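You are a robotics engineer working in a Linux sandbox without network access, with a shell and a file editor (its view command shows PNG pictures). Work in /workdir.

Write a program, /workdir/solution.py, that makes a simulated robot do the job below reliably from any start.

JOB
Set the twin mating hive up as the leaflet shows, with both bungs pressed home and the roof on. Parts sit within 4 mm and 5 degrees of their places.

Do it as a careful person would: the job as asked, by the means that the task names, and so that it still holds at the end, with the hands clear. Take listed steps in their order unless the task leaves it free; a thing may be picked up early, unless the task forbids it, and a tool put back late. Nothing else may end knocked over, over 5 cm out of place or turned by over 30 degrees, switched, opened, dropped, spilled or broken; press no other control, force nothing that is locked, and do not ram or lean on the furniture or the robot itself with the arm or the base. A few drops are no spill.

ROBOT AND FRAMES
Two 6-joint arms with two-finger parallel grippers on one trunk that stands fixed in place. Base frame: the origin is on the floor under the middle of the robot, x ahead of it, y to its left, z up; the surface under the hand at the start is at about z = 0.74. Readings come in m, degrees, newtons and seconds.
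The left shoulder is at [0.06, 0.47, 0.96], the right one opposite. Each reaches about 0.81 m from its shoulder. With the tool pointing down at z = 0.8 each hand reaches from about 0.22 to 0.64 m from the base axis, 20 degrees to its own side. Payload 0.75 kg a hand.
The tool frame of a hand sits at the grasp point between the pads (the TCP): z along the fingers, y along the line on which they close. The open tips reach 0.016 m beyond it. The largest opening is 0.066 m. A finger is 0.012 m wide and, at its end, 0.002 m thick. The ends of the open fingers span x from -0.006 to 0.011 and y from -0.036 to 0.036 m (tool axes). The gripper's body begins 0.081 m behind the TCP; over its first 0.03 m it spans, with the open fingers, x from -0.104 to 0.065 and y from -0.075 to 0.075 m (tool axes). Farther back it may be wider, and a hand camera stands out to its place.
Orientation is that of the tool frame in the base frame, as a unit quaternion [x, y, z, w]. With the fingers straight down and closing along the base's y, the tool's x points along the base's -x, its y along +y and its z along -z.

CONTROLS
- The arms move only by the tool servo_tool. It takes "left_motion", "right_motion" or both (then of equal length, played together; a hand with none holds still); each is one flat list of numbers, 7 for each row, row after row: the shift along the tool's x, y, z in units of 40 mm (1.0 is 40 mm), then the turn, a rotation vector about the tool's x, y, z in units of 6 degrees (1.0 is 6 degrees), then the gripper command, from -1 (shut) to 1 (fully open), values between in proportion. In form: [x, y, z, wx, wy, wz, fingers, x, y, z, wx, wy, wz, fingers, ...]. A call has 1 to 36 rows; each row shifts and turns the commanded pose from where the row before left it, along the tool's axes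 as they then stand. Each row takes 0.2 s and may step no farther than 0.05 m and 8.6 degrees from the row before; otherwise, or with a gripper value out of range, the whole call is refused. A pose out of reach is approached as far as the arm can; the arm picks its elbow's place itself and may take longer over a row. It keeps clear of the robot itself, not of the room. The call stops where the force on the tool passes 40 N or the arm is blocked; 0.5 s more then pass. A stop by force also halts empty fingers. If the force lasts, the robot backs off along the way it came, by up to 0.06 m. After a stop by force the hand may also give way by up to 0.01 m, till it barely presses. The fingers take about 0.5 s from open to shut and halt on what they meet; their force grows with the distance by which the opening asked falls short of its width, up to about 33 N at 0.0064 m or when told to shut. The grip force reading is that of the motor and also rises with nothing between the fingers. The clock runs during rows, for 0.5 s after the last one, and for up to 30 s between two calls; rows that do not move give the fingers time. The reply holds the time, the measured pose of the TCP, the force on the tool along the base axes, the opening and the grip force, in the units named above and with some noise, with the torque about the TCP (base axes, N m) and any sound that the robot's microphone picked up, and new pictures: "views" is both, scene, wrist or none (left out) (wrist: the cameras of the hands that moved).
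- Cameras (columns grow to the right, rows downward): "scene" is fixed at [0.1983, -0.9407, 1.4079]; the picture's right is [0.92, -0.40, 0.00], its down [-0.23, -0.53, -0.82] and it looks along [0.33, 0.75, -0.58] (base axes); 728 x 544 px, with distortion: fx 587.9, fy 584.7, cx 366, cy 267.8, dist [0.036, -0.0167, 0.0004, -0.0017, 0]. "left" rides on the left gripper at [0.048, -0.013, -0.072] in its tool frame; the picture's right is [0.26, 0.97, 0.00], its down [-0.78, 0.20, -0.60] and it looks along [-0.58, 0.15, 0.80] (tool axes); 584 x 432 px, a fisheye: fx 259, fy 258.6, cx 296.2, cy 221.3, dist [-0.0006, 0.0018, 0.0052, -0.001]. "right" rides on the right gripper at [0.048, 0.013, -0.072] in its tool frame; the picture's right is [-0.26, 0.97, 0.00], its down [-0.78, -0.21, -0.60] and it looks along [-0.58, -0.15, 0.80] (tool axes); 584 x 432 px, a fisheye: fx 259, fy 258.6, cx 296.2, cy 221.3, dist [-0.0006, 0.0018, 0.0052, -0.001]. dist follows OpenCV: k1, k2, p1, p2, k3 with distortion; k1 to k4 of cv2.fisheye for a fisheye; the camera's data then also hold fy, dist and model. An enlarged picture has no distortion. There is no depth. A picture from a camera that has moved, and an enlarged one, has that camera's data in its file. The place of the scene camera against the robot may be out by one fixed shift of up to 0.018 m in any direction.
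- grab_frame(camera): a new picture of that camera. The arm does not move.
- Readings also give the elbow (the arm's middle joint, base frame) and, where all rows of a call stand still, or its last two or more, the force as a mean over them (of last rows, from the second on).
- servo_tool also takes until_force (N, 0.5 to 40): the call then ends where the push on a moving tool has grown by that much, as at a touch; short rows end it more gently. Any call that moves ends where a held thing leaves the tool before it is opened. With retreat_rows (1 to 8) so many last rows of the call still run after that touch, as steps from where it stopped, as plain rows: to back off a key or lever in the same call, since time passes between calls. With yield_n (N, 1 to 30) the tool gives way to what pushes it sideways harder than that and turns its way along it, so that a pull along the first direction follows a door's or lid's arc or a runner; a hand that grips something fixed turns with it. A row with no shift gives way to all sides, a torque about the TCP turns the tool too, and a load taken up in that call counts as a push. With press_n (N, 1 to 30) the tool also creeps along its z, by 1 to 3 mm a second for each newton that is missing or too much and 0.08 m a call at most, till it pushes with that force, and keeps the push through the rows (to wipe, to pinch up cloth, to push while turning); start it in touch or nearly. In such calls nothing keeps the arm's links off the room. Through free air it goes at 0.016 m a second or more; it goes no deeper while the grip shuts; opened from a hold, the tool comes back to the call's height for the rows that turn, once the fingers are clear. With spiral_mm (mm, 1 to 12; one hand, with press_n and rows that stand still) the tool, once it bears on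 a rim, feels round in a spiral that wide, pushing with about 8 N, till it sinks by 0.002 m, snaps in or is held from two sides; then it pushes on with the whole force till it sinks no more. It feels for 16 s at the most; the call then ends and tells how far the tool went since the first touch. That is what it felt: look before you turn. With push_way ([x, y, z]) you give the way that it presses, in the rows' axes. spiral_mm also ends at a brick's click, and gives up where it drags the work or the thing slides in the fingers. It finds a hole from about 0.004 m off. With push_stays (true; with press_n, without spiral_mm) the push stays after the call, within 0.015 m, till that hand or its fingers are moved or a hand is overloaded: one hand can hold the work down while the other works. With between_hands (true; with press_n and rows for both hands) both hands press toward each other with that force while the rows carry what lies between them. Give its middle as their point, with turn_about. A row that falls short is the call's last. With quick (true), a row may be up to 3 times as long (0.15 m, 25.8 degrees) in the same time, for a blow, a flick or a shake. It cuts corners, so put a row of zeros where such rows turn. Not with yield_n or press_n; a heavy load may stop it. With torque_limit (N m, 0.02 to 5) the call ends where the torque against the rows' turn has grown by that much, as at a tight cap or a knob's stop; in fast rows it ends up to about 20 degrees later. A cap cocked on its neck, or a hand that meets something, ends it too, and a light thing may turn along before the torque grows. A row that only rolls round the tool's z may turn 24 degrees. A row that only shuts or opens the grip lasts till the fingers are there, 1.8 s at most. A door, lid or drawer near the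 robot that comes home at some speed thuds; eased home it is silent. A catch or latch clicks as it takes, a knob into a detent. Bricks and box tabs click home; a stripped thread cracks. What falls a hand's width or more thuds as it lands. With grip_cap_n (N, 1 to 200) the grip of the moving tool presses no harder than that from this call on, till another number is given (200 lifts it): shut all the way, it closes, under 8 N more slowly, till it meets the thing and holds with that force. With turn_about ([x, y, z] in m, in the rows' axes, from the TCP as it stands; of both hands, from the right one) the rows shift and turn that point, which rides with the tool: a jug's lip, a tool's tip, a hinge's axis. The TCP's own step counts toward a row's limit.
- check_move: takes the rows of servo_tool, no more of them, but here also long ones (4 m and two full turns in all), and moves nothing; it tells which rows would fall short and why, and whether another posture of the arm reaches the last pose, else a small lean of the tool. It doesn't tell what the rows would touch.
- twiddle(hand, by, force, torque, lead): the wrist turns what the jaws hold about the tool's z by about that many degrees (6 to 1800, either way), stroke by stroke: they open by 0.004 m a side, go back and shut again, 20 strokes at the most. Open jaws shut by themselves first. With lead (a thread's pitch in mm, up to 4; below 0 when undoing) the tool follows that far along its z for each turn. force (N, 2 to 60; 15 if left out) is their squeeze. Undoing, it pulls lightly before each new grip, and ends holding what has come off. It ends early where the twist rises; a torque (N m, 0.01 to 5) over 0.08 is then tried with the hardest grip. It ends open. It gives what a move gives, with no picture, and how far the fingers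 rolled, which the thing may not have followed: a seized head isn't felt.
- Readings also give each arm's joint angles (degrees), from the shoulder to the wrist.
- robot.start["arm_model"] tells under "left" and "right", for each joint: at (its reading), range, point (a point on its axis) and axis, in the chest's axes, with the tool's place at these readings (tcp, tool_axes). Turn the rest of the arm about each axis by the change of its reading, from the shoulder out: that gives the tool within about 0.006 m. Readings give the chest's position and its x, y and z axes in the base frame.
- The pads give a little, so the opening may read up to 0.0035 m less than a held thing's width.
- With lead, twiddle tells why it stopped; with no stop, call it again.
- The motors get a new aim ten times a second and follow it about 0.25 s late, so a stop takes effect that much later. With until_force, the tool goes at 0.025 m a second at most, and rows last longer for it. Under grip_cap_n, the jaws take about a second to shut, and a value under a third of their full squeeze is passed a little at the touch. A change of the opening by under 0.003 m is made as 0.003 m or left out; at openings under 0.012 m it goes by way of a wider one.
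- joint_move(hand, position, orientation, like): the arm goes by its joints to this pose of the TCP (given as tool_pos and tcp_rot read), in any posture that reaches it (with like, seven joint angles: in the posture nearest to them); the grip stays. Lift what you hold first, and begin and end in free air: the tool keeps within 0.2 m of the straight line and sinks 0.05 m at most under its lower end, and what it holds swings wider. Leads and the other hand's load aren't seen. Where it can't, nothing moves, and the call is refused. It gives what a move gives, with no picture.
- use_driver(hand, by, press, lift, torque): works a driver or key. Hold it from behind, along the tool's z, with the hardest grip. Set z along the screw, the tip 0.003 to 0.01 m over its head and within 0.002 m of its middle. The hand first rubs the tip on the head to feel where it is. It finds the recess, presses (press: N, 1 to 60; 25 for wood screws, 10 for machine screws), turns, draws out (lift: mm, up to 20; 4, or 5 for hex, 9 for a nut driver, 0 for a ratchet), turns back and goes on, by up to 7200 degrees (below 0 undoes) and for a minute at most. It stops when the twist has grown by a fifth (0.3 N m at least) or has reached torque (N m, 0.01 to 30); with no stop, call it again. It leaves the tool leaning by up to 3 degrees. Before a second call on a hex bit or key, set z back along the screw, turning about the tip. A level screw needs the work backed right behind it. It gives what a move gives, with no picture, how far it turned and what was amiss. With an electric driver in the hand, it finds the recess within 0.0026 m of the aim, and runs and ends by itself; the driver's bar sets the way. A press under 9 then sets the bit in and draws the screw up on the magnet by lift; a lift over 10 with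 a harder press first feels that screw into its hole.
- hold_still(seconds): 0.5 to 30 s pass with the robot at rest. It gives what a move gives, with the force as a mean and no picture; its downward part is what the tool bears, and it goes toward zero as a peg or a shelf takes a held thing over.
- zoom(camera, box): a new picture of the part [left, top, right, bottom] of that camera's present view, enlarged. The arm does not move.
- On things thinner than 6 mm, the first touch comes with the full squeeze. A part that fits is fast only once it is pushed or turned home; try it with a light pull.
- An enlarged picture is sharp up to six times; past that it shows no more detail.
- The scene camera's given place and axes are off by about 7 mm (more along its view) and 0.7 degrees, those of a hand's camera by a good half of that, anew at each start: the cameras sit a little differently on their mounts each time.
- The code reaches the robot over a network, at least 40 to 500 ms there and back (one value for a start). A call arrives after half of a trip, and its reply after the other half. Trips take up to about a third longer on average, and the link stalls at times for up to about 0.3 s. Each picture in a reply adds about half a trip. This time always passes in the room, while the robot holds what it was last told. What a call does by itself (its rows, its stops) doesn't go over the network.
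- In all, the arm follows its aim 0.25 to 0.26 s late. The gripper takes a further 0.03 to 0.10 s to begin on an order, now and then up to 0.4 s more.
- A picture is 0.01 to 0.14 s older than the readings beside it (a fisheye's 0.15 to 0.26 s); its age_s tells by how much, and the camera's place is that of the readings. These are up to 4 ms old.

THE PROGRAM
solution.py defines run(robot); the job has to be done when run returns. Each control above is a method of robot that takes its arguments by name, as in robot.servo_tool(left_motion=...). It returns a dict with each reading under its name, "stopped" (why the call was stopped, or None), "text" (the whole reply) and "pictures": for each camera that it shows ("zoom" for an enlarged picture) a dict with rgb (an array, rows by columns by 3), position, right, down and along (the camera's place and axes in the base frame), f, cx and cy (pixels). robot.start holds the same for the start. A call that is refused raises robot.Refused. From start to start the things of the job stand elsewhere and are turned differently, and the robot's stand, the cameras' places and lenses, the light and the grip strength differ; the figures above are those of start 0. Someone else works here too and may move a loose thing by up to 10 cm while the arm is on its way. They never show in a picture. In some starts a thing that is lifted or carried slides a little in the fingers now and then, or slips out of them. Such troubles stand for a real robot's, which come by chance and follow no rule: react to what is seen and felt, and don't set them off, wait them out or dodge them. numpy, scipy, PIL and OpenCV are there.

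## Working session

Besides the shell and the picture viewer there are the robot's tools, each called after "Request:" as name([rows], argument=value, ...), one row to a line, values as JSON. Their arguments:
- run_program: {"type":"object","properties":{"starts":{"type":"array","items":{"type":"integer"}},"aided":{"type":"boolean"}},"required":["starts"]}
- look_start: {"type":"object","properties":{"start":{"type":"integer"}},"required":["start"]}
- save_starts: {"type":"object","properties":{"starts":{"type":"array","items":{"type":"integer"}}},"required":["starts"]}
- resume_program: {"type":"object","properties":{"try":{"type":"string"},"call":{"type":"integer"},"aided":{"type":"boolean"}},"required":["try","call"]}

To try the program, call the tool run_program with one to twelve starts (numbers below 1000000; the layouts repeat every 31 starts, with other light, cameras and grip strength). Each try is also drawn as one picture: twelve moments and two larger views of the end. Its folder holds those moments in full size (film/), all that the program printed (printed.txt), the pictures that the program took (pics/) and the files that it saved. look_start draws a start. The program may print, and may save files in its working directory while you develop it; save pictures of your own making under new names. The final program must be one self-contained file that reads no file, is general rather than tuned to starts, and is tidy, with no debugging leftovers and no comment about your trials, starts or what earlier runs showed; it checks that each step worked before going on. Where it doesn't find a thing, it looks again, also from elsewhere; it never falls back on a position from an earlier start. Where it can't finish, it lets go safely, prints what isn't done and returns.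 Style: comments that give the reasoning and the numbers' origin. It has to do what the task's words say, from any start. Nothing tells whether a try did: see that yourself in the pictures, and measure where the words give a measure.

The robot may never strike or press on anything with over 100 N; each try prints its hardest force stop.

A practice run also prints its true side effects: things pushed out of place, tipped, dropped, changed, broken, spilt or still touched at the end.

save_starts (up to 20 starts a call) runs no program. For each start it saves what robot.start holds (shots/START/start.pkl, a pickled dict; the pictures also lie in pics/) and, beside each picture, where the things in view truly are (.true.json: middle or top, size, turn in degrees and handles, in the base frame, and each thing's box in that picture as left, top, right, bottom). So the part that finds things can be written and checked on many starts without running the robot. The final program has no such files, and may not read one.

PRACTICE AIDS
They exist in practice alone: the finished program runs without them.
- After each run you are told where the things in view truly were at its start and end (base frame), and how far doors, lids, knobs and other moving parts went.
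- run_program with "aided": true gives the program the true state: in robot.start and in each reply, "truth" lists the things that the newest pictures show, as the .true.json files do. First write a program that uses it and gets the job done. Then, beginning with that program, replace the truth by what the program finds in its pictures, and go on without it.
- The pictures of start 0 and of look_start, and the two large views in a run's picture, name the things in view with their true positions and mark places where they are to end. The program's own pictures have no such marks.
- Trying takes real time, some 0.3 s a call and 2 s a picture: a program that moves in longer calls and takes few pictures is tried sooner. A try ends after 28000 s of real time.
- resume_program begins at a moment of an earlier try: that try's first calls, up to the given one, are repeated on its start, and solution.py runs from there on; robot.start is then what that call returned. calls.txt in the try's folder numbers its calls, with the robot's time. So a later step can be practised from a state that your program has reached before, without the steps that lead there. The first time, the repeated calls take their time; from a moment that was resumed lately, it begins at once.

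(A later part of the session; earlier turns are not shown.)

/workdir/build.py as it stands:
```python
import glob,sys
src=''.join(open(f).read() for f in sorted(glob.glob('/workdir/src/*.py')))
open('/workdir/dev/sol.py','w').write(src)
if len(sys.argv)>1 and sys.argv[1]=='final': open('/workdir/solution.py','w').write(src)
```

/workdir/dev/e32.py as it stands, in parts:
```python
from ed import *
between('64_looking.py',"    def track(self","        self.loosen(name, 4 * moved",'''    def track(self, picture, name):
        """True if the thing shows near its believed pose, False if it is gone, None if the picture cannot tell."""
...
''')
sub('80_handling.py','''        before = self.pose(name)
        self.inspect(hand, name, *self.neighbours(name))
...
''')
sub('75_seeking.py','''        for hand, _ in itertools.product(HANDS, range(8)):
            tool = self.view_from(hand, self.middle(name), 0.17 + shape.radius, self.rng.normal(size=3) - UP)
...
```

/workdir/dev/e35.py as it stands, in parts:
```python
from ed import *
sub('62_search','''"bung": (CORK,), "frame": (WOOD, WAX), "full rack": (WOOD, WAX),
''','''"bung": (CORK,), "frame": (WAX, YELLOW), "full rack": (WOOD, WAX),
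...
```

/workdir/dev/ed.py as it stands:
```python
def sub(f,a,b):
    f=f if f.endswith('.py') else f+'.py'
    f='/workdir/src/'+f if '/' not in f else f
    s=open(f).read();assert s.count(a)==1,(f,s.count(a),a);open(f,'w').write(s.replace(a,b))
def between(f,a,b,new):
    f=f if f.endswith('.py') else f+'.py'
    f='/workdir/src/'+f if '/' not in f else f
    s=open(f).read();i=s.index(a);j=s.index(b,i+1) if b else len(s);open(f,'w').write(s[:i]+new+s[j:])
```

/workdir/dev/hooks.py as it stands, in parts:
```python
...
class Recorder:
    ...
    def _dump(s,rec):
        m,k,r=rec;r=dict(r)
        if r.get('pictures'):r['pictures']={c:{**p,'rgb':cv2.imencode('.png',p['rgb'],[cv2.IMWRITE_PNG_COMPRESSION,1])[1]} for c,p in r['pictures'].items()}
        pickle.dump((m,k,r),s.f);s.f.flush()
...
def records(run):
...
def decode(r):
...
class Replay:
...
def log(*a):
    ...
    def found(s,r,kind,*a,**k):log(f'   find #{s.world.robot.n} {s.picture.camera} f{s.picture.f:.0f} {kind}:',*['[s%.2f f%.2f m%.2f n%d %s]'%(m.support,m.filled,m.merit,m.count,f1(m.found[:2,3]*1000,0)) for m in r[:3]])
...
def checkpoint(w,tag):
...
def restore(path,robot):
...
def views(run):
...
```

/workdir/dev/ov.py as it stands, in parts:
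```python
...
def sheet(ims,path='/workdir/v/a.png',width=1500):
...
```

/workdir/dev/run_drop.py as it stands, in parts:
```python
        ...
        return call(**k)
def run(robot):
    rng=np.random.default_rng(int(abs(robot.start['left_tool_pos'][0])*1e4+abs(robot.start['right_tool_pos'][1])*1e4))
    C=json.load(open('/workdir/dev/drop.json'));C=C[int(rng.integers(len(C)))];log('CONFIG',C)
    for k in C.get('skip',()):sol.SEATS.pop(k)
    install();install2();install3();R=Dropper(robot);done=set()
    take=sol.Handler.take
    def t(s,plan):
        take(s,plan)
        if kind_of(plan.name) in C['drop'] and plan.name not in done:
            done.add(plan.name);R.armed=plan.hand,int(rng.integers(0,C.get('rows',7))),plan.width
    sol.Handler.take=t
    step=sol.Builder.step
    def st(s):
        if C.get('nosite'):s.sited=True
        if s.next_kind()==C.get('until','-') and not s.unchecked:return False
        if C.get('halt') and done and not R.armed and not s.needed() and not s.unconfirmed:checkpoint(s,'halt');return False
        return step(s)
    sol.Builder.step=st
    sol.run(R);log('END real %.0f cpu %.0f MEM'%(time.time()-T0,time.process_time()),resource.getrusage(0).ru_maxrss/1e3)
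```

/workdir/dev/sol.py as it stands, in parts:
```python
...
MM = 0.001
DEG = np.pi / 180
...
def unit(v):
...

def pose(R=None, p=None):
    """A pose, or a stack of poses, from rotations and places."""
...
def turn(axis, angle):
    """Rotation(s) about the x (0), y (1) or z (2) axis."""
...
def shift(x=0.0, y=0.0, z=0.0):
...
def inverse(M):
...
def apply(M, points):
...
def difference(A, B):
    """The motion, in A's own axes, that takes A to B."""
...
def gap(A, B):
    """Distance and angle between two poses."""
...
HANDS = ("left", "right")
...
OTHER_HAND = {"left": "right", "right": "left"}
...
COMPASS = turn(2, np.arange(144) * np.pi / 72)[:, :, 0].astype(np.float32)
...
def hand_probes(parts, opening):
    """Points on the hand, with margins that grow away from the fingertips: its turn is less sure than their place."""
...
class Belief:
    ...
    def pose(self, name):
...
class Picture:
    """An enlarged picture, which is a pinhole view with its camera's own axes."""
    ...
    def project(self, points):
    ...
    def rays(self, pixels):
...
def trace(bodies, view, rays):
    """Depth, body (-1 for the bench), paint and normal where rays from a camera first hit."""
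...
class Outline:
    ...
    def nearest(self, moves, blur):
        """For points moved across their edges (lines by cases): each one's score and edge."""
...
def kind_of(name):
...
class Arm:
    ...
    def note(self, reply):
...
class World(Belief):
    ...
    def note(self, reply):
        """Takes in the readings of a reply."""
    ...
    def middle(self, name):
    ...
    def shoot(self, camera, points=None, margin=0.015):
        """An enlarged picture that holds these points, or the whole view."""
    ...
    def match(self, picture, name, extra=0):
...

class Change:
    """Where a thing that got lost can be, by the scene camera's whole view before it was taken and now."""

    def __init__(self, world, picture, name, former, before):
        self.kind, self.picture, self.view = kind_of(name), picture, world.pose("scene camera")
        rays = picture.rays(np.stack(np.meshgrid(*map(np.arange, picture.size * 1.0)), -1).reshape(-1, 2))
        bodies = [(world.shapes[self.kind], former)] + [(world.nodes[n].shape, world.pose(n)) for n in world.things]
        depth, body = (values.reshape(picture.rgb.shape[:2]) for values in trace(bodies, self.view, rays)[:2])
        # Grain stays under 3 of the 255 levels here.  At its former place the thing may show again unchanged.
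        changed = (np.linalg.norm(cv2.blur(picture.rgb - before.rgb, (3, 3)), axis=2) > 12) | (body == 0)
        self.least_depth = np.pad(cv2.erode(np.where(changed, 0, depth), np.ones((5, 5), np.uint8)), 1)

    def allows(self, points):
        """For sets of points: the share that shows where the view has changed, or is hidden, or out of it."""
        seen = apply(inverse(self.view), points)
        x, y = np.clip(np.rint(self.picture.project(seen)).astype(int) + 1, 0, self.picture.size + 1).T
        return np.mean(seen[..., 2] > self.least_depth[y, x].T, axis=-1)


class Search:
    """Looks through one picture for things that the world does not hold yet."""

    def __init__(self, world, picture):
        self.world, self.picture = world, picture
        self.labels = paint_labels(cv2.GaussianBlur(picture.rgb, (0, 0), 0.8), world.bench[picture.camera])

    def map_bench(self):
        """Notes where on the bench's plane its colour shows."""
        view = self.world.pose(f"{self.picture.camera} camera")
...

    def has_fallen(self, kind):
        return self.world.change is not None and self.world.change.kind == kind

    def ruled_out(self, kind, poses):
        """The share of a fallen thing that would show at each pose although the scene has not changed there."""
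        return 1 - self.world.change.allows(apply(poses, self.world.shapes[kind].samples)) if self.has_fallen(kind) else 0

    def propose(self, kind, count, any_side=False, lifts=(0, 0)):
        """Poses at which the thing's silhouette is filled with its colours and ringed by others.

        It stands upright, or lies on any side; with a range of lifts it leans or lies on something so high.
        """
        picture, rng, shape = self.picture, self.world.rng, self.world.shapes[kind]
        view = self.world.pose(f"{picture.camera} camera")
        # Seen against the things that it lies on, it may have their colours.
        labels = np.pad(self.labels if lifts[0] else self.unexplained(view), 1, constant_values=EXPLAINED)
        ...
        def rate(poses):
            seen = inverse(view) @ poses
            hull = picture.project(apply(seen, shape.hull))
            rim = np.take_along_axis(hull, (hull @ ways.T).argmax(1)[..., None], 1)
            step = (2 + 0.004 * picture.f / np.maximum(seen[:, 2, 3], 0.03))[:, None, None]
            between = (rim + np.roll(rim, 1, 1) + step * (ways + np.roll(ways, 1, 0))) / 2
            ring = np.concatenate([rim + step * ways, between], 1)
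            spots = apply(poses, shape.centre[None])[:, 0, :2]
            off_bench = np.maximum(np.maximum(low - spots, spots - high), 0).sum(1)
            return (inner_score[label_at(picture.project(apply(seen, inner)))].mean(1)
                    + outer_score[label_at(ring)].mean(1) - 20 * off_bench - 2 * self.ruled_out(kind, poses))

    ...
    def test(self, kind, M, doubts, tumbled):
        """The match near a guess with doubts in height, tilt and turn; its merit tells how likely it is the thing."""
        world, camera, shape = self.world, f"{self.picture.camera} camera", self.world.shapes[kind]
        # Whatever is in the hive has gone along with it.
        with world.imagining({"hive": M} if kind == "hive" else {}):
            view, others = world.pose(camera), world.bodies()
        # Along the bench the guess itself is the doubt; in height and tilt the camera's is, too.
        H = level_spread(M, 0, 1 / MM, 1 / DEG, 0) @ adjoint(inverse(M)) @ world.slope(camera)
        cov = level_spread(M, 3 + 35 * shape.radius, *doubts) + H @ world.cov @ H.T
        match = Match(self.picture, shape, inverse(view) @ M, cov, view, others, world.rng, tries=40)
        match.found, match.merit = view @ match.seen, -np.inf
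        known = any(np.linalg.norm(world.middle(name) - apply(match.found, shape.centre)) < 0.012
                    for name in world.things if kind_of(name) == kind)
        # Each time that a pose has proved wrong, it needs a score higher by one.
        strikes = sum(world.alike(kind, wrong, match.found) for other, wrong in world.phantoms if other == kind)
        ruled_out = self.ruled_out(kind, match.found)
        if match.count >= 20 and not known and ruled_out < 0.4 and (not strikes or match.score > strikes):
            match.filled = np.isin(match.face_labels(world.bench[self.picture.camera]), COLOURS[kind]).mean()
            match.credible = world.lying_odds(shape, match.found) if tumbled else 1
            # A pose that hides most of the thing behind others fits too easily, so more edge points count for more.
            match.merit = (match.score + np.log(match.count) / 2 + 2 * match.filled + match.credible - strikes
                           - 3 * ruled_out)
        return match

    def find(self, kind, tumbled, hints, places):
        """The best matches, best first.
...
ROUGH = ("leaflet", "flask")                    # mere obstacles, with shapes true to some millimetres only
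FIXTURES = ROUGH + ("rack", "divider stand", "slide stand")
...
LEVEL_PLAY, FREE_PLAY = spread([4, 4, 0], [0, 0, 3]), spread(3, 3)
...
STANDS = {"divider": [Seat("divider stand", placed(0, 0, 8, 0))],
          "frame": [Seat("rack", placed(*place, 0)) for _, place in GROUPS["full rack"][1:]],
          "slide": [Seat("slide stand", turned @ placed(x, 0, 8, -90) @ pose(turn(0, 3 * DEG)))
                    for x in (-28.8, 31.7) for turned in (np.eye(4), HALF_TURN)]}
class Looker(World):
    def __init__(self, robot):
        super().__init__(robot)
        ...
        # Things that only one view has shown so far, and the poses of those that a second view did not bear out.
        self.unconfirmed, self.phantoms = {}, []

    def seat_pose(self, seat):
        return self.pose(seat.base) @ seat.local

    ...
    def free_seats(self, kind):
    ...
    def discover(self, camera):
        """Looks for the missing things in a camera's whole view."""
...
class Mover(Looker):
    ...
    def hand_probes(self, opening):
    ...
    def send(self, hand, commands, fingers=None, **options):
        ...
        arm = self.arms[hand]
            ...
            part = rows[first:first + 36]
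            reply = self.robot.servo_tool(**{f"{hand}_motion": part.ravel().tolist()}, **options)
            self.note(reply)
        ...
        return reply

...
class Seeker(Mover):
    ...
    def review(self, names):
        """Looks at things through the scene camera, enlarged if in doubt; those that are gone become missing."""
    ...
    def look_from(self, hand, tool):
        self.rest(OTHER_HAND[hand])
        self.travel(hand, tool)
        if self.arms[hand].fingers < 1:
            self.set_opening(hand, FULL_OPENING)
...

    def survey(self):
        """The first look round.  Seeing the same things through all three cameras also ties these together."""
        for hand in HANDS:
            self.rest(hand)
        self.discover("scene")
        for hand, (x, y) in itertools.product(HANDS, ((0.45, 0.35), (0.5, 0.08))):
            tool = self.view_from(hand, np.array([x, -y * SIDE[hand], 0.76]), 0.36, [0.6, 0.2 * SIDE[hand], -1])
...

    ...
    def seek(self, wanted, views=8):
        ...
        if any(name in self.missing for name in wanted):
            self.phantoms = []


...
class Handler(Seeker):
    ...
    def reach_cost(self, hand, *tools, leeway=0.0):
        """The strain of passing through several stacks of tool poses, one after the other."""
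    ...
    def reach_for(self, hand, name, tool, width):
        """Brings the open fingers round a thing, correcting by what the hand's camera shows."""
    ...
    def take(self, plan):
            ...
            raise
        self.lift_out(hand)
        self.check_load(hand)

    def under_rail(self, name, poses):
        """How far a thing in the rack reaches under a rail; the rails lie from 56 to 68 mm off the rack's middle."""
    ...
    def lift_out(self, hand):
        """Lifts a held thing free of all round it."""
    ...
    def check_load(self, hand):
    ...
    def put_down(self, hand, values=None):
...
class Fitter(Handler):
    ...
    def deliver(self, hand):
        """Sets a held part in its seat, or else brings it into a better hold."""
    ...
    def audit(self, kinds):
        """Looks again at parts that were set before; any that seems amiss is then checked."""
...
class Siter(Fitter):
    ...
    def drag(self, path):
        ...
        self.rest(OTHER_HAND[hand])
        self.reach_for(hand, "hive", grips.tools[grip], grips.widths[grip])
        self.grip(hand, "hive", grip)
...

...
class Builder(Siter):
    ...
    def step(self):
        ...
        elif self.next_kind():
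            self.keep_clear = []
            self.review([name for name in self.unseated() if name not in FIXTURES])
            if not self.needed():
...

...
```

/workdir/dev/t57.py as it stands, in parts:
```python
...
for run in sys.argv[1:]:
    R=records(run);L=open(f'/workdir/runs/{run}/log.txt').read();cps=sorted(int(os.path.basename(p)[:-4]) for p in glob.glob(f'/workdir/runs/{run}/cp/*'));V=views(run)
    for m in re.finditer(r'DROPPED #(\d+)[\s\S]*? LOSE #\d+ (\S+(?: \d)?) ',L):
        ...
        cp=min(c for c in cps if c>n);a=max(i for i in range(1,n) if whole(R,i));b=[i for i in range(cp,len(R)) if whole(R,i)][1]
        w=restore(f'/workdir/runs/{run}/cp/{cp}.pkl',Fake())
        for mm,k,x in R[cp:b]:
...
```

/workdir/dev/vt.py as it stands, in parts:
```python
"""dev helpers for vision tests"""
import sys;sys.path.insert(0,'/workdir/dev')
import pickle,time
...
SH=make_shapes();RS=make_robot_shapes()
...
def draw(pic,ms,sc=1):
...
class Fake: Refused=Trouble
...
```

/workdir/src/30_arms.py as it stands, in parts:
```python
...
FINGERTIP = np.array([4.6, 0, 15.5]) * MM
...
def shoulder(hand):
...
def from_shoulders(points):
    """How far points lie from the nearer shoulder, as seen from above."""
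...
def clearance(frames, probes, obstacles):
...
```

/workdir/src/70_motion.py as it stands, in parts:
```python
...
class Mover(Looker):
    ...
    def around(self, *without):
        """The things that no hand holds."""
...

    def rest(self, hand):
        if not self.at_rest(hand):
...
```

View /workdir/v/a.png

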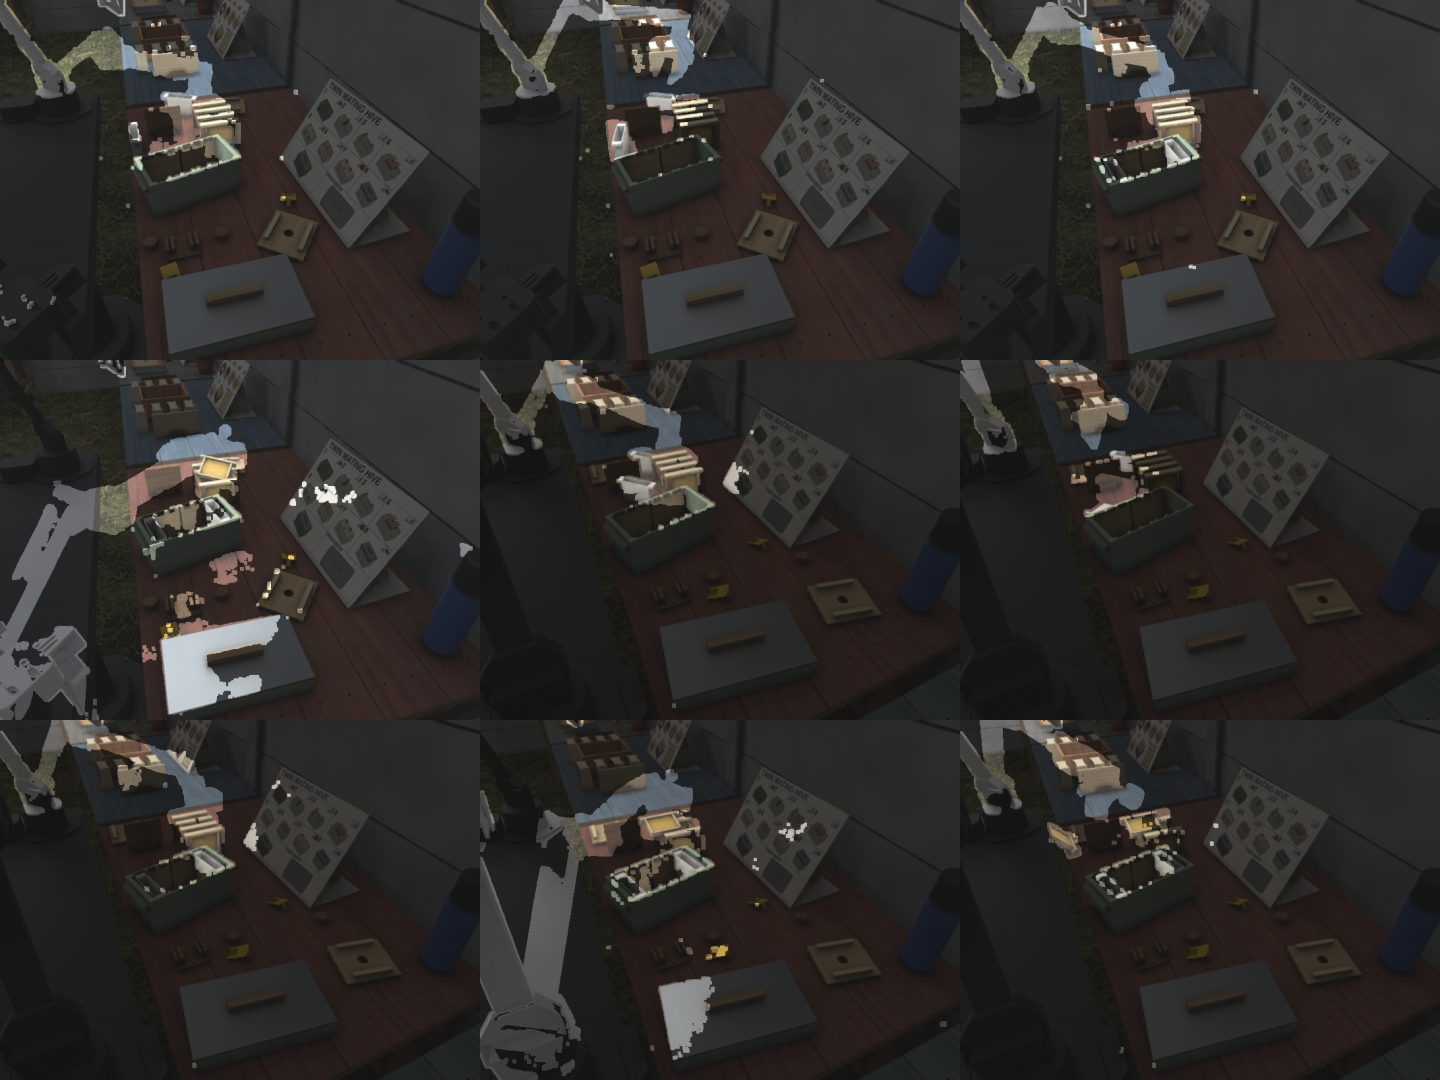

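```bash
cd /workdir/dev && cat > t58.py <<'E'
"""t58 RUN n NAME x y z: search with a reference taken at rest"""
import sys;sys.path.insert(0,'/workdir/dev')
from vt import *
from hooks import *
from ov import sheet
import re,glob
ims=[]
def whole(R,n):return R[n][0]=='zoom' and R[n][1]['camera']=='scene' and R[n][1]['box'][:2]==[0,0] and R[n][1]['box'][2]>700
for run,n,name,t in [('039_start5',283,'frame 3',(585,289,851)),('039_start8',309,'frame 3',(477,279,850)),('039_start7',307,'frame 1',(579,319,799)),('039_start7',390,'frame 2',(582,274,849))][int(sys.argv[1])::2]:
    R=records(run);L=open(f'/workdir/runs/{run}/log.txt').read();cps=sorted(int(os.path.basename(p)[:-4]) for p in glob.glob(f'/workdir/runs/{run}/cp/*'));V=views(run);t=np.array(t)/1000
    kind=kind_of(name);cp=min(c for c in cps if c>n);b=[i for i in range(cp,len(R)) if whole(R,i)][1]
    a=max(i for i in range(1,n) if whole(R,i) and whole(R,i-1));f=max(i for i in range(1,n) if whole(R,i))
    w=restore(f'/workdir/runs/{run}/cp/{cp}.pkl',Fake())
    for mm,k,x in R[cp:b]:
        if mm=='servo_tool':w.note(decode(x))
    P=lambda i:Picture(decode(R[i][2])['pictures']['zoom'],'scene');pic=P(b);last,tumbled=w.missing[name]
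    w.change=C=Change(w,pic,name,V[f]['things'][name],P(a))
    places=[w.seat_pose(s) for s in STANDS.get(kind,[])+w.free_seats(kind) if s.base in w.things]
    im=np.clip(pic.rgb,0,255).astype(np.uint8);im[C.least_depth[1:-1,1:-1]>0]//=3;ims.append(cv2.resize(im,(480,360),interpolation=cv2.INTER_AREA))
    for i in(b,b+1):
      pic=P(i)
      for rep in range(3):
        F=Search(w,pic).find(kind,tumbled,[last],places);F.sort(key=lambda f:-(f.merit+f.found[2,:3]@last[2,:3]/4-gap(f.found,last)[0]/.2))
        print(run,n,i,''.join(' %3.0f/%.2f/%.1f'%(1000*np.linalg.norm(apply(f.found,SH[kind].centre)-t),f.support,f.merit) for f in F[:4]),flush=True)
      for m in F[:1]:
            o=m.outline;m.scores=o.nearest((o.slopes@difference(o.seen,m.seen))[:,None],1)[0][:,0]
      ims.append(cv2.resize(draw(pic,F[:1]),(480,360)))
sheet(ims,f'/tmp/s{sys.argv[1]}.png')
E
python t58.py 1 > /tmp/o2 & python t58.py 0; wait; cat /tmp/o2; python -c "
import cv2,numpy as np
cv2.imwrite('/workdir/v/a.png',np.vstack([cv2.imread('/tmp/s0.png'),cv2.imread('/tmp/s1.png')]))"
```

```text
039_start5 283 291   58/0.79/6.0  48/0.73/5.9  59/0.75/5.7  59/0.63/5.5
039_start5 283 291   61/0.79/6.2  65/0.75/5.9  64/0.72/5.5  65/0.74/5.4
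039_start5 283 291   59/0.86/6.2  55/0.77/5.8  52/0.67/5.4  55/0.67/5.4
039_start5 283 292    9/0.95/7.7   9/0.95/7.7   9/0.67/6.7  10/0.73/6.7
039_start5 283 292   10/0.95/7.7   9/0.94/7.7   9/0.94/7.7  11/0.90/7.4
039_start5 283 292    8/0.95/7.7   9/0.94/7.7   8/0.95/7.7   9/0.94/7.7
039_start7 307 315    3/0.64/6.2  18/0.65/5.6  20/0.62/5.5  84/0.77/5.3
039_start7 307 315   46/0.92/6.5  46/0.89/6.4   3/0.64/6.2  56/0.66/5.6
039_start7 307 315    3/0.64/6.2  53/0.74/5.3 111/0.81/5.5  81/0.73/5.3
039_start7 307 316    4/0.90/8.4  25/0.92/7.9  17/0.90/7.8  26/0.52/6.1
039_start7 307 316    4/0.83/8.1  16/0.90/7.8  18/0.90/7.8  25/0.93/7.8
039_start7 307 316    4/0.84/8.1  24/0.93/7.9  15/0.90/7.8  17/0.90/7.8
039_start8 309 317   56/0.76/6.0  84/0.56/5.4  56/0.73/5.8  50/0.66/5.5
039_start8 309 317   53/0.65/5.5  54/0.61/5.3  68/0.67/5.1  51/0.62/5.4
039_start8 309 317   38/0.62/5.8  68/0.63/5.6  64/0.60/5.7  37/0.61/5.8
039_start8 309 318  217/0.84/7.4  30/0.52/6.1  69/0.41/6.4 213/0.79/7.2
039_start8 309 318  217/0.84/7.4 215/0.83/7.4  69/0.40/6.4 215/0.80/7.4
039_start8 309 318  217/0.85/7.4 217/0.85/7.4  69/0.40/6.4 216/0.80/7.3
039_start7 390 398   92/0.79/5.8 110/0.76/5.6 125/0.58/5.7  91/0.79/5.2
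039_start7 390 398  125/0.58/5.7 103/0.72/5.0 117/0.88/5.3 155/0.90/5.4
039_start7 390 398   52/0.87/5.9  57/0.94/6.1  53/0.84/5.8  55/0.80/5.7
039_start7 390 399  124/0.44/5.8 101/0.46/5.2 109/0.40/5.1  61/0.14/5.1
039_start7 390 399  120/0.43/5.9  61/0.14/5.1 141/0.32/4.9 178/0.34/5.4
039_start7 390 399  122/0.43/5.9  61/0.14/5.1 135/0.31/4.8 184/0.31/5.3
```

View /workdir/v/a.png

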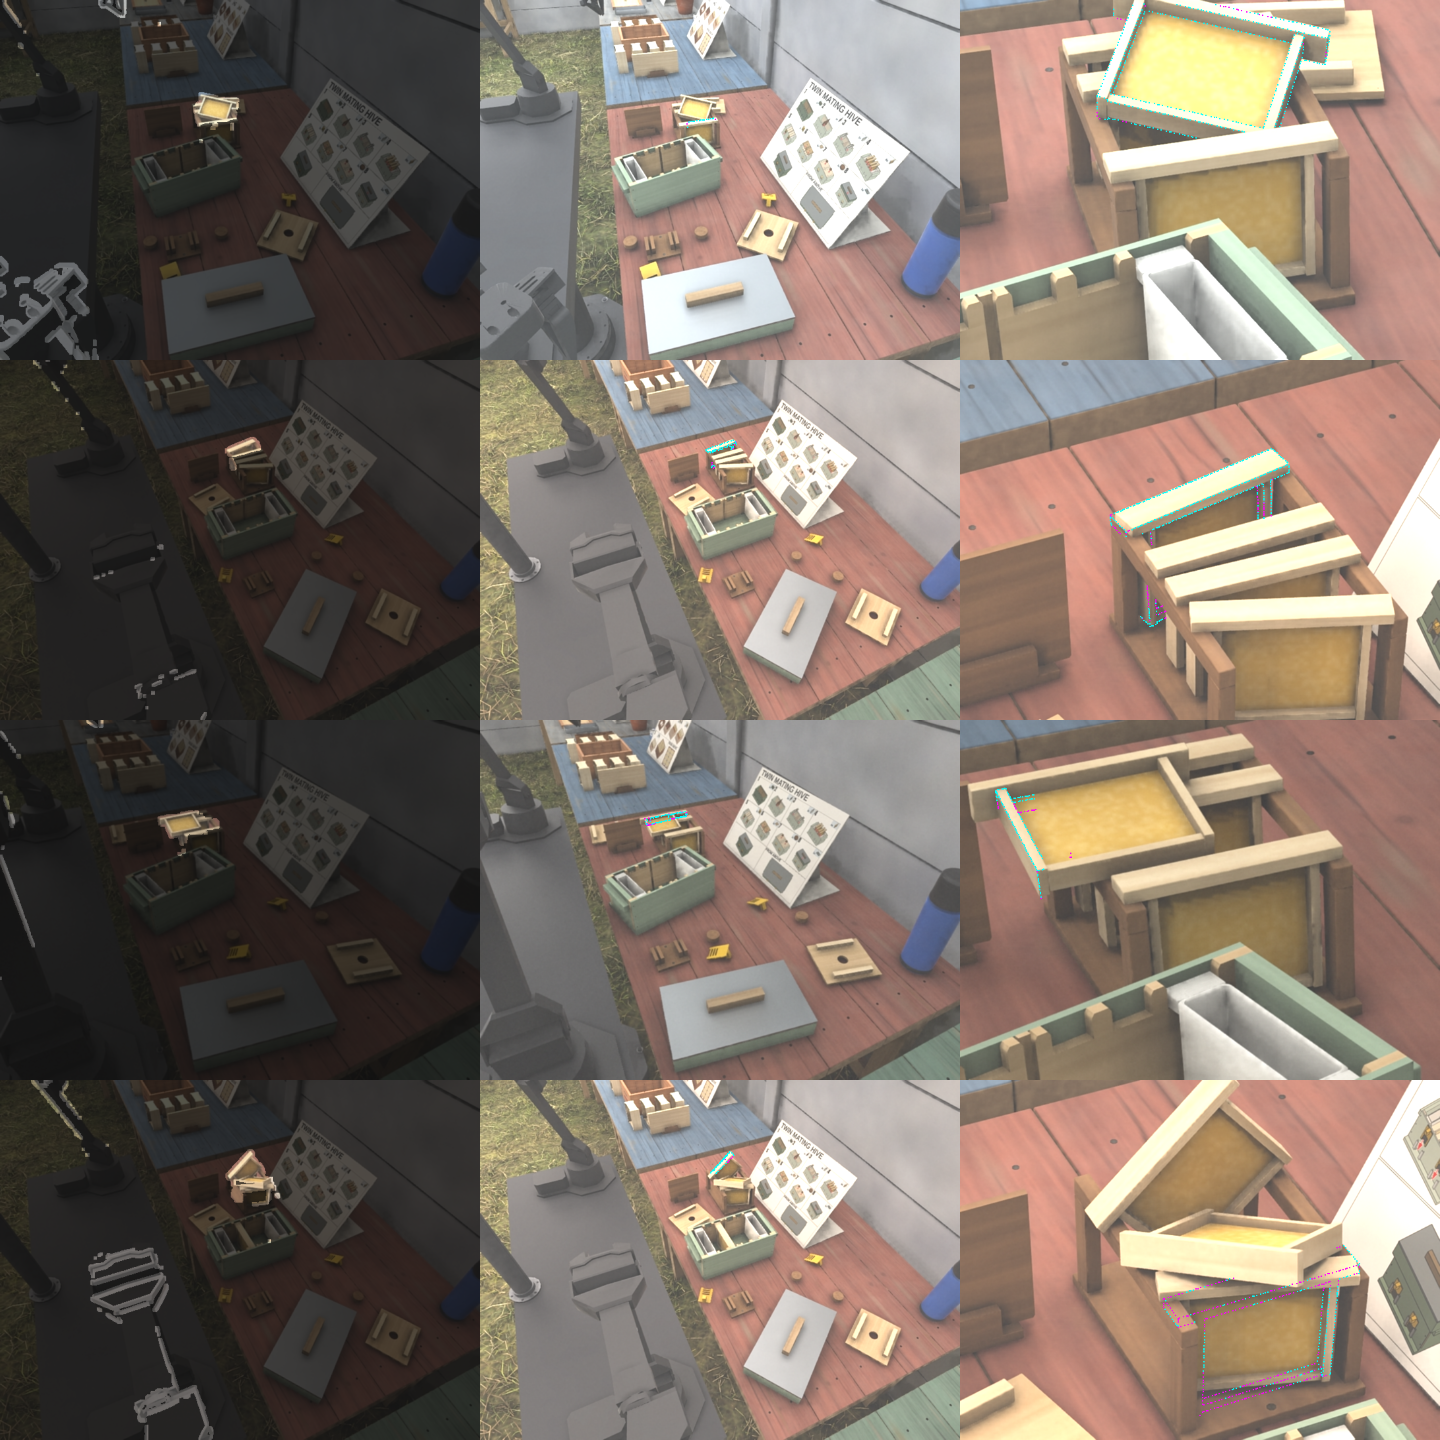

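```bash
cd /workdir/dev && cat > e36.py <<'E'
from ed import *
between('62_search','class Change:','class Search:','''class Change:
    """What the scene camera's whole view, before a thing was taken and now that it is lost, tells of its place."""

    def __init__(self, world, picture, last, name, former, before):
        self.kind, self.picture, self.view = kind_of(name), picture, world.pose("scene camera")
        self.shape, pixels = world.shapes[self.kind], np.stack(np.meshgrid(*map(np.arange, picture.size * 1.0)), -1)
        bodies = [(self.shape, former)] + [(world.nodes[other].shape, world.pose(other)) for other in world.things]
        depth, body = (values.reshape(pixels.shape[:2])
                       for values in trace(bodies, self.view, picture.rays(pixels.reshape(-1, 2)))[:2])
        # Grain stays under a third of this difference.  At its former place the thing may show again unchanged.
        changed = np.linalg.norm(cv2.blur(picture.rgb - before.rgb, (3, 3)), axis=2) > 12
        self.least_depth = np.pad(cv2.erode(np.where(changed | (body == 0), 0, depth), np.ones((5, 5), np.uint8)), 1)
        # Spots that changed, within 0.25 m of the fall, are to be explained.
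        aside = np.linalg.norm(np.cross(unit(picture.rays(pixels)), apply(inverse(self.view), last[:3, 3])), axis=2)
        spots = pixels[cv2.erode(np.uint8(changed & (aside < 0.25)), np.ones((3, 3), np.uint8)) > 0]
        self.spots = world.rng.permutation(spots)[:80]

    def rate(self, poses):
        """For each pose: the share of the thing that would show where nothing changed, and of the change it covers."""
        seen, ways = inverse(self.view) @ poses, COMPASS[::len(COMPASS) // 12, :2].T
        points = apply(seen, self.shape.samples)
        x, y = np.clip(np.rint(self.picture.project(points)).astype(int) + 1, 0, self.picture.size + 1).T
        reach = (self.picture.project(apply(seen, self.shape.hull)) @ ways).max(-2)
        covered = (self.spots @ ways < reach[..., None, :]).all(-1)
        return np.mean(points[..., 2] < self.least_depth[y, x].T, -1), covered.sum(-1) / (len(self.spots) + 1)


''')
between('62_search','    def ruled_out(','    def propose(','''    def by_change(self, kind, poses):
        """What the change of the scene adds to the merit of poses; below -1 it rules them out."""
        if not self.has_fallen(kind):
            return 0
        unchanged, covered = self.world.change.rate(poses)
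        return 2 * covered - 3 * unchanged

''')
sub('62_search',' - 2 * self.ruled_out(kind, poses))',' + 0.6 * self.by_change(kind, poses))')
sub('62_search','''        ruled_out = self.ruled_out(kind, match.found)
        if match.count >= 20 and not known and ruled_out < 0.4 and''','''        change = self.by_change(kind, match.found)
        if match.count >= 20 and not known and change > -1 and''')
sub('62_search','''            match.merit = (match.score + np.log(match.count) / 2 + 2 * match.filled + match.credible - strikes
                           - 3 * ruled_out)
''','''            match.merit = match.score + np.log(match.count) / 2 + 2 * match.filled + match.credible + change - strikes
''')
sub('/workdir/dev/t58.py',"Change(w,pic,name,","Change(w,pic,last,name,")
sub('/workdir/dev/t57.py',"Change(w,pic,name,","Change(w,pic,last,name,")
E
python e36.py && grep -n "COMPASS =" ../src/*.py && cd .. && python build.py && cd dev && (python t58.py 1 > /tmp/o2 & python t58.py 0; wait; cat /tmp/o2); python -c "
import cv2,numpy as np
cv2.imwrite('/workdir/v/a.png',np.vstack([cv2.imread('/tmp/s0.png'),cv2.imread('/tmp/s1.png')])[:,960:])"
```

```text
../src/30_arms.py:139:COMPASS = turn(2, np.arange(144) * np.pi / 72)[:, :, 0].astype(np.float32)
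039_start5 283 291   45/0.82/8.5  45/0.80/8.3  32/0.67/7.8  16/0.66/7.8
039_start5 283 291   24/0.69/7.9  18/0.66/7.7  26/0.69/7.7  14/0.61/7.5
039_start5 283 291    9/0.70/7.9   9/0.71/7.9  17/0.67/7.8  34/0.60/7.6
039_start5 283 292    9/0.95/9.6   8/0.94/9.5   9/0.95/9.6   9/0.94/9.6
039_start5 283 292    9/0.95/9.6   8/0.95/9.5   9/0.95/9.6  27/0.77/8.9
039_start5 283 292    9/0.95/9.5   8/0.95/9.5  13/0.93/9.3  28/0.74/8.8
039_start7 307 315    3/0.64/8.1  71/0.70/7.4  68/0.62/7.1  87/0.71/7.4
039_start7 307 315    3/0.64/8.1  25/0.61/7.3  26/0.64/7.3 108/0.72/7.5
039_start7 307 315    3/0.64/8.1  51/0.75/7.6  19/0.63/7.3  17/0.60/7.2
039_start7 307 316    4/0.84/9.9  17/0.90/9.7  25/0.92/9.7  27/0.52/7.9
039_start7 307 316    4/0.84/9.9  17/0.90/9.7  25/0.91/9.7  29/0.54/8.0
039_start7 307 316    4/0.85/10.0  17/0.90/9.7  25/0.92/9.7  26/0.51/7.9
039_start8 309 317   28/0.75/8.0  48/0.67/7.8  26/0.77/8.0  49/0.71/7.9
039_start8 309 317   15/0.65/7.6  15/0.64/7.6  15/0.60/7.2  34/0.61/7.1
039_start8 309 317   28/0.78/8.1  33/0.72/7.8  21/0.67/7.7  21/0.67/7.8
039_start8 309 318    2/0.98/9.8   2/0.97/9.8   2/0.97/9.8   3/0.95/9.7
039_start8 309 318    2/0.98/9.8   3/0.89/9.6   4/0.67/8.5   5/0.66/8.4
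039_start8 309 318    3/0.98/9.8   2/0.97/9.8   2/0.97/9.8   2/0.89/9.6
039_start7 390 398   23/0.57/7.1  30/0.62/7.1  64/0.64/7.1  66/0.61/6.9
039_start7 390 398   55/0.69/6.9  60/0.61/6.6  77/0.63/6.6  76/0.59/6.4
039_start7 390 398   82/0.76/7.3  81/0.77/7.2  89/0.64/7.1  89/0.64/7.1
039_start7 390 399   87/0.39/7.1  89/0.33/6.8 100/0.59/7.0 103/0.37/6.9
039_start7 390 399   19/0.44/7.1  10/0.40/6.7   8/0.39/6.7  12/0.30/6.5
039_start7 390 399  111/0.73/6.6  89/0.32/6.6  61/0.14/6.3 176/0.33/6.7
```

```bash
cd /workdir/dev && cat > e37.py <<'E'
from ed import *
between('62_search','class Change:','class Search:','''class Change:
    """What the scene camera's whole view, before a thing was taken and after it fell, tells of its place."""

    def __init__(self, world, picture, last, name, former, before):
        self.kind, self.picture, self.view = kind_of(name), picture, world.pose("scene camera")
        self.shape, pixels = world.shapes[self.kind], np.stack(np.meshgrid(*map(np.arange, picture.size * 1.0)), -1)
        bodies = [(self.shape, former)] + [(world.nodes[other].shape, world.pose(other)) for other in world.things]
        depth, body = (values.reshape(pixels.shape[:2])
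                       for values in trace(bodies, self.view, picture.rays(pixels.reshape(-1, 2)))[:2])
        # Grain stays well under this difference.  At its former place the thing may show again unchanged.
        changed = np.linalg.norm(cv2.blur(picture.rgb - before.rgb, (3, 3)), axis=2) > 12
        self.least_depth = np.pad(cv2.erode(np.where(changed | (body == 0), 0, depth), np.ones((5, 5), np.uint8)), 1)
        # What else has changed within 0.25 m of the fall is sampled, at about 50 spots to the thing's silhouette.
        fall = apply(inverse(self.view), last[:3, 3])
        near = np.linalg.norm(np.cross(unit(picture.rays(pixels)), fall), axis=2) < 0.25
        spots = pixels[cv2.erode(np.uint8(changed & near & (body != 0)), np.ones((3, 3), np.uint8)) > 0]
        count = 50 * len(spots) / (self.shape.radius * picture.f / max(fall[2], 0.3)) ** 2
        self.spots = world.rng.permutation(spots)[:int(min(count, 100))]

    def rate(self, poses):
        """Poses gain by the change that they cover, and lose by what would show of them where nothing changed."""
        seen, ways = inverse(self.view) @ poses, COMPASS[::len(COMPASS) // 12, :2].T
        points = apply(seen, self.shape.samples)
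        x, y = np.clip(np.rint(self.picture.project(points)).astype(int) + 1, 0, self.picture.size + 1).T
        reach = (self.picture.project(apply(seen, self.shape.hull)) @ ways).max(-2)
        covered = (self.spots @ ways < reach[..., None, :]).all(-1).sum(-1) / max(len(self.spots), 30)
        return 2 * covered - 3 * np.mean(points[..., 2] < self.least_depth[y, x].T, -1)


''')
between('62_search','    def has_fallen(','    def propose(','''    def has_fallen(self, kind):
        return self.world.change is not None and self.world.change.kind == kind

    def by_change(self, kind, poses):
        return self.world.change.rate(poses) if self.has_fallen(kind) else 0

''')
sub('64_looking','''        self.unconfirmed, self.phantoms = {}, []
''','''        self.unconfirmed, self.phantoms = {}, []
        # The thing last taken, with its pose and the scene until then; and if it is lost, the change since.
        self.origin = self.change = None
''')
sub('70_motion','''    def rest(self, hand):''','''    def rest_both(self):
        for hand in HANDS:
            self.rest(hand)

    def rest(self, hand):''')
sub('75_seeking','''        for hand in HANDS:
            self.rest(hand)
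        self.discover("scene")
''','''        self.rest_both()
        self.discover("scene")
''')
sub('75_seeking','''        for hand in HANDS:
            self.rest(hand)
        self.review([name for name in self.around(*ROUGH) if name in FIXTURES])
''','''        self.rest_both()
        self.review([name for name in self.around(*ROUGH) if name in FIXTURES])
        if self.origin and self.origin[0] in self.missing:
            self.change = Change(self, self.shoot("scene"), self.missing[self.origin[0]][0], *self.origin)
''')
sub('75_seeking','''            self.phantoms = []
''','''            self.phantoms, self.origin, self.change = [], None, None
''')
sub('90_job','''            for hand in HANDS:
                self.rest(hand)
            self.audit(''','''            self.rest_both()
            self.audit(''')
sub('90_job','''            self.keep_clear = []
''','''            self.keep_clear, self.origin, self.change = [], None, None
            self.rest_both()
''')
sub('80_handling','''        self.rest(OTHER_HAND[hand])
        self.reach_for(hand, plan.name, plan.tool, plan.width)
''','''        origin = plan.name, self.pose(plan.name), self.shoot("scene")
        self.reach_for(hand, plan.name, plan.tool, plan.width)
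''')
sub('80_handling','''            raise
        self.lift_out(hand)
        self.check_load(hand)
''','''            raise
        self.origin = origin
        self.lift_out(hand)
        self.check_load(hand)
        if kind_of(plan.name) == "bung":
            self.check_way_up(hand, plan.name)

    def check_way_up(self, hand, name):
        """A bung has the same outline upside down, but then the edges of its stem show: half of all its edges."""
        node, picture, cap = self.nodes[name], self.shoot(hand), shift(z=12.5 * MM)
        held, count = node.local, self.match(picture, name).count
        node.local = held @ cap @ pose(turn(0, np.pi)) @ inverse(cap)
        match = self.match(picture, name, FREE_PLAY)
        if match.count < 1.3 * count or match.support < 0.67:
            node.local = held
''')
E
python e37.py && cd .. && python build.py && grep -n "def rest" -A14 src/70_motion.py && grep -n "def at_rest" -A6 src/70_motion.py && cd dev && (python t58.py 1 > /tmp/o2 & python t58.py 0; wait; cat /tmp/o2)
```

```text
277:    def resting_posture(self, hand):
278-        """The arm turned outwards, so that it hides as little of the bench from the scene camera as it can."""
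279-        view, parts = self.pose("scene camera"), self.robot_shapes
280-        spots = np.stack(np.meshgrid(np.linspace(0.24, 0.8, 20), np.linspace(-0.7, 0.6, 40), TABLE_Z), -1)
281-        rays = apply(inverse(view), spots.reshape(-1, 3))
282-
283-        def hidden(angles):
284-            frames = links(angles, hand)
285-            bodies = [(parts["upper arm"], frames[1]), (parts["forearm"], frames[3])]
286-            bodies += self.hand_bodies(frames[6], FULL_OPENING)
287-            return np.sum(trace(bodies, view, rays)[1] >= 0) + 3 * abs(angles[0])
288-
289-        return min((np.radians([-SIDE[hand] * waist, lean, elbow, 0, 60, 0]) for waist in (45, 70, 90, 110, 125)
290-                    for lean, elbow in ((-20, 110), (15, 90), (-45, 135))), key=hidden)
291-
--
295:    def rest_both(self):
296-        for hand in HANDS:
297-            self.rest(hand)
298-
299:    def rest(self, hand):
300-        if not self.at_rest(hand):
301-            self.travel(hand, forward(self.arms[hand].resting, hand))
292:    def at_rest(self, hand):
293-        return abs(self.arms[hand].angles - self.arms[hand].resting).max() < 12 * DEG
294-
295-    def rest_both(self):
296-        for hand in HANDS:
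297-            self.rest(hand)
298-
039_start5 283 291    9/0.76/8.0  13/0.73/7.7  11/0.65/7.6  13/0.64/7.5
039_start5 283 291   43/0.77/8.3  10/0.67/7.6  19/0.69/7.6  10/0.61/7.5
039_start5 283 291   13/0.76/7.9   9/0.71/7.8   9/0.67/7.7  10/0.62/7.5
039_start5 283 292    9/0.95/9.5   8/0.92/9.4   9/0.69/8.4   7/0.59/8.0
039_start5 283 292    9/0.95/9.5   9/0.95/9.5   9/0.94/9.5   9/0.95/9.5
039_start5 283 292    9/0.95/9.5   8/0.95/9.5   9/0.95/9.5   9/0.95/9.5
039_start7 307 315    3/0.64/6.4  46/0.80/5.7  57/0.63/5.7  44/0.80/5.9
039_start7 307 315    3/0.64/6.4  73/0.91/6.5  39/0.83/6.0  72/0.90/6.3
039_start7 307 315    3/0.64/6.4  47/0.88/6.5  50/0.94/6.1  49/0.82/5.8
039_start7 307 316   25/0.92/8.1  17/0.90/8.0  23/0.93/8.0  36/0.68/6.9
039_start7 307 316    4/0.85/8.3  25/0.92/8.1  17/0.90/8.0  22/0.78/7.1
039_start7 307 316    4/0.84/8.3  25/0.93/8.1  17/0.90/8.0  18/0.90/8.0
039_start8 309 317   23/0.70/8.3   6/0.71/8.3   3/0.71/8.2  36/0.67/8.1
039_start8 309 317   16/0.79/8.3   5/0.78/8.3  38/0.65/8.1  25/0.77/8.2
039_start8 309 317   37/0.77/8.3  27/0.71/8.2   6/0.67/8.1  28/0.73/8.1
039_start8 309 318    2/0.98/10.1   3/0.97/10.0   2/0.98/10.0   2/0.97/10.0
039_start8 309 318    2/0.97/10.1   2/0.98/10.1   3/0.97/10.0   2/0.97/10.0
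039_start8 309 318    2/0.98/10.1   2/0.98/10.0   2/0.97/10.0   2/0.97/10.0
039_start7 390 398   35/0.73/6.5  35/0.75/6.5  61/0.46/6.2  37/0.68/6.0
039_start7 390 398   66/0.77/6.9  68/0.77/6.9  42/0.76/6.5  38/0.67/6.4
039_start7 390 398   34/0.73/6.5  34/0.72/6.5  37/0.76/6.4  62/0.81/6.5
039_start7 390 399   61/0.14/6.2  52/0.28/6.2 177/0.32/6.6 121/0.41/6.1
039_start7 390 399    8/0.33/6.3  16/0.29/6.1  60/0.27/5.9  61/0.13/6.2
039_start7 390 399   60/0.48/7.3  65/0.52/7.3  48/0.50/7.2  51/0.33/6.5
```

```bash
cd /workdir/dev && python - <<'E'
from ed import *
sub('88_siting','''        self.rest(OTHER_HAND[hand])
        self.reach_for(hand, "hive"''','''        self.reach_for(hand, "hive"''')
E
cd .. && python build.py && cd dev && ls ../runs/039_start3/cp | sort -n | tail -12 | tr '\n' ' ' && cat > t59.py <<'E'
import sys;sys.path.insert(0,'/workdir/dev')
from vt import *
from hooks import *
w=restore('/workdir/runs/039_start3/cp/685.pkl',Fake());name='bung 2';print(w.middle(name),from_shoulders(w.middle(name)))
rng=w.rng;n=200000
lean=rng.uniform(40,80,n)*DEG;roll=rng.uniform(-np.pi,np.pi,n);to=w.middle(name)-shoulder('right');yaw=np.arctan2(to[1],to[0])+rng.normal(size=n)*.2
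R=turn(2,yaw)@turn(1,np.pi-lean)@turn(2,roll)
for dist in(.73,.745,.755,.765,.775):
  for z in(.766,.75):
    p=shoulder('right')+dist*unit(to*[1,1,0]);p[2]=z
    T=pose(p=p)@pose(R)@pose(p=-FINGERTIP);c=w.reach_cost('right',T);ok=np.flatnonzero(np.isfinite(c))[:3000]
    room=clearance(T[ok],w.hand_probes(0),[]) if len(ok) else np.zeros(0)
    g=ok[room>-.002]
    print(dist,z,len(ok),len(g),'lean',np.degrees(lean[ok].min()) if len(ok) else 0,np.degrees(lean[g].max()) if len(g) else 0,'roll',np.histogram(roll[g],8,(-np.pi,np.pi))[0],'cost',c[g].min() if len(g) else 0)
E
python t59.py; sed -n 1,135p ../src/30_arms.py | grep -n "def strain" -A16
```

```text
651.pkl 660.pkl 670.pkl 676.pkl 680.pkl 684.pkl 689.pkl 694.pkl 699.pkl 704.pkl 709.pkl 714.pkl 107:def strain(angles, leeway=0.0):
108-    """How awkward postures are: 0 well inside the joints' ranges, some units near their ends, infinite beyond."""
109-    room = np.minimum(angles - LOWEST, HIGHEST - angles)
110-    cost = (np.maximum(1 - room / (18 * DEG), 0) ** 2).sum(-1) * 3
111-    # The wrist keeps off the arm's own pedestal.
112-    return np.where((room > -leeway).all(-1) & (wrist_reach(angles) > 0.17), cost, np.inf)
113-
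114-
115-FAR = 0.03      # clearance beyond this is not told apart
116-
117-
118-def clearances(frames, probes, obstacles):
119-    """For the bench and each obstacle, and for each of a stack of poses: how far the probes stay off.
120-
121-    Each probe has x, y, z and a margin of its own.
122-    """
123-    points = apply(frames, probes[:, :3]).astype(np.float32)Traceback (most recent call last):
  File "/workdir/dev/t59.py", line 4, in <module>
    w=restore('/workdir/runs/039_start3/cp/685.pkl',Fake());name='bung 2';print(w.middle(name),from_shoulders(w.middle(name)))
  File "/workdir/dev/hooks.py", line 116, in restore
    w=pickle.load(open(path,'rb'));w.robot=robot;w.shapes=sol.make_shapes();w.robot_shapes=sol.make_robot_shapes()
                  ~~~~^^^^^^^^^^^
FileNotFoundError: [Errno 2] No such file or directory: '/workdir/runs/039_start3/cp/685.pkl'
```

```bash
cd /workdir/dev && sed -i 's/685.pkl/684.pkl/' t59.py && python t59.py; grep -n "LOWEST\b.*=\|HIGHEST.*=" ../src/*.py | head -3
```

```text
../src/30_arms.py:16:LOWEST, HIGHEST = np.radians([-150, -95, 28, -165, 10, -168]), np.radians([150, 68.5, 165, 165, 120, 168])Traceback (most recent call last):
  File "/workdir/dev/t59.py", line 4, in <module>
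    w=restore('/workdir/runs/039_start3/cp/684.pkl',Fake());name='bung 2';print(w.middle(name),from_shoulders(w.middle(name)))
                                                                                               ~~~~~~~~~~~~~~^^^^^^^^^^^^^^^^
  File "/workdir/dev/sol.py", line 353, in from_shoulders
    return np.min([np.linalg.norm((points - shoulder(hand))[:, :2], axis=1) for hand in HANDS], axis=0)
                                  ~~~~~~~~~~~~~~~~~~~~~~~~~^^^^^^^
IndexError: too many indices for array: array is 1-dimensional, but 2 were indexed
```

```bash
cd /workdir/dev && sed -i 's/from_shoulders(w.middle(name))/from_shoulders(w.middle(name)[None])/' t59.py && python t59.py
```

```text
[ 0.72 -0.08  0.75] [0.77]
0.73 0.766 3000 1588 lean 40.31315204944709 68.1239089519376 roll [114 192 195 289 253 224 206 115] cost 2.3454524256308487
0.73 0.75 3000 968 lean 43.32894855214511 60.85800798790848 roll [ 12 124 126 203 202 140 145  16] cost 3.0686259208123783
0.745 0.766 3000 1412 lean 49.0389750685744 68.1239089519376 roll [ 41 202 202 275 277 191 195  29] cost 3.7889535159549426
0.745 0.75 0 0 lean 0 0 roll [0 0 0 0 0 0 0 0] cost 0
0.755 0.766 0 0 lean 0 0 roll [0 0 0 0 0 0 0 0] cost 0
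0.755 0.75 0 0 lean 0 0 roll [0 0 0 0 0 0 0 0] cost 0
0.765 0.766 0 0 lean 0 0 roll [0 0 0 0 0 0 0 0] cost 0
0.765 0.75 0 0 lean 0 0 roll [0 0 0 0 0 0 0 0] cost 0
0.775 0.766 0 0 lean 0 0 roll [0 0 0 0 0 0 0 0] cost 0
0.775 0.75 0 0 lean 0 0 roll [0 0 0 0 0 0 0 0] cost 0
```

```bash
cd /workdir/dev && python - <<'E'
from ed import *
f='/workdir/dev/run_drop.py'
sub(f,"    step=sol.Builder.step\n","""    deliver,state=sol.Fitter.deliver,{}
    def d(s,hand):
        name=s.arms[hand].load
        if C.get('flip') and kind_of(name)=='bung':
            if name not in state:
                cap=shift(z=.0125);s.nodes[name].local=s.nodes[name].local@cap@pose(turn(0,np.pi))@inverse(cap);state[name]=hand;log('FLIPPED',name)
            elif state[name] not in(hand,None):
                state[name]=None;return s.put_down(hand)
        return deliver(s,hand)
    sol.Fitter.deliver=d
    way=sol.Handler.check_way_up
    def wu(s,hand,name):
        a=s.nodes[name].local;way(s,hand,name);log('WAYUP',name,a is not s.nodes[name].local,[(round(m.support,2),m.count) for m in s._m[-2:]])
    sol.Handler.check_way_up=wu
    step=sol.Builder.step
""")
sub(f,"        if C.get('nosite')","        if time.time()-T0>C.get('limit',1900):checkpoint(s,'limit');return False\n        if C.get('nosite')")
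sub(f,"C=C[int(rng.integers(len(C)))]","C=C[0] if robot.start['truth'] is None else C[PICK(robot.start['truth'],len(C))]")
sub(f,"def run(robot):","def PICK(truth,n):\n    h=next(t for t in truth if t['name']=='twin mating hive');return int(abs(h['yaw']-85)<1.5 or abs(h['yaw']+95)<1.5)\ndef run(robot):")
E
echo '[{"drop":["frame"],"until":"slide","rows":5,"skip":["divider","feeder"]},{"drop":[],"flip":1,"until":"roof","skip":["divider","feeder","frame","slide"]}]' > drop.json; cp run_drop.py ../solution.py; grep -n '"slide"\]' ../src/88_siting.py
```

```text
117:        entrances = footprint(apply(sites[ends], np.array(SEATS["slide"])[:, :3, 3]))
```

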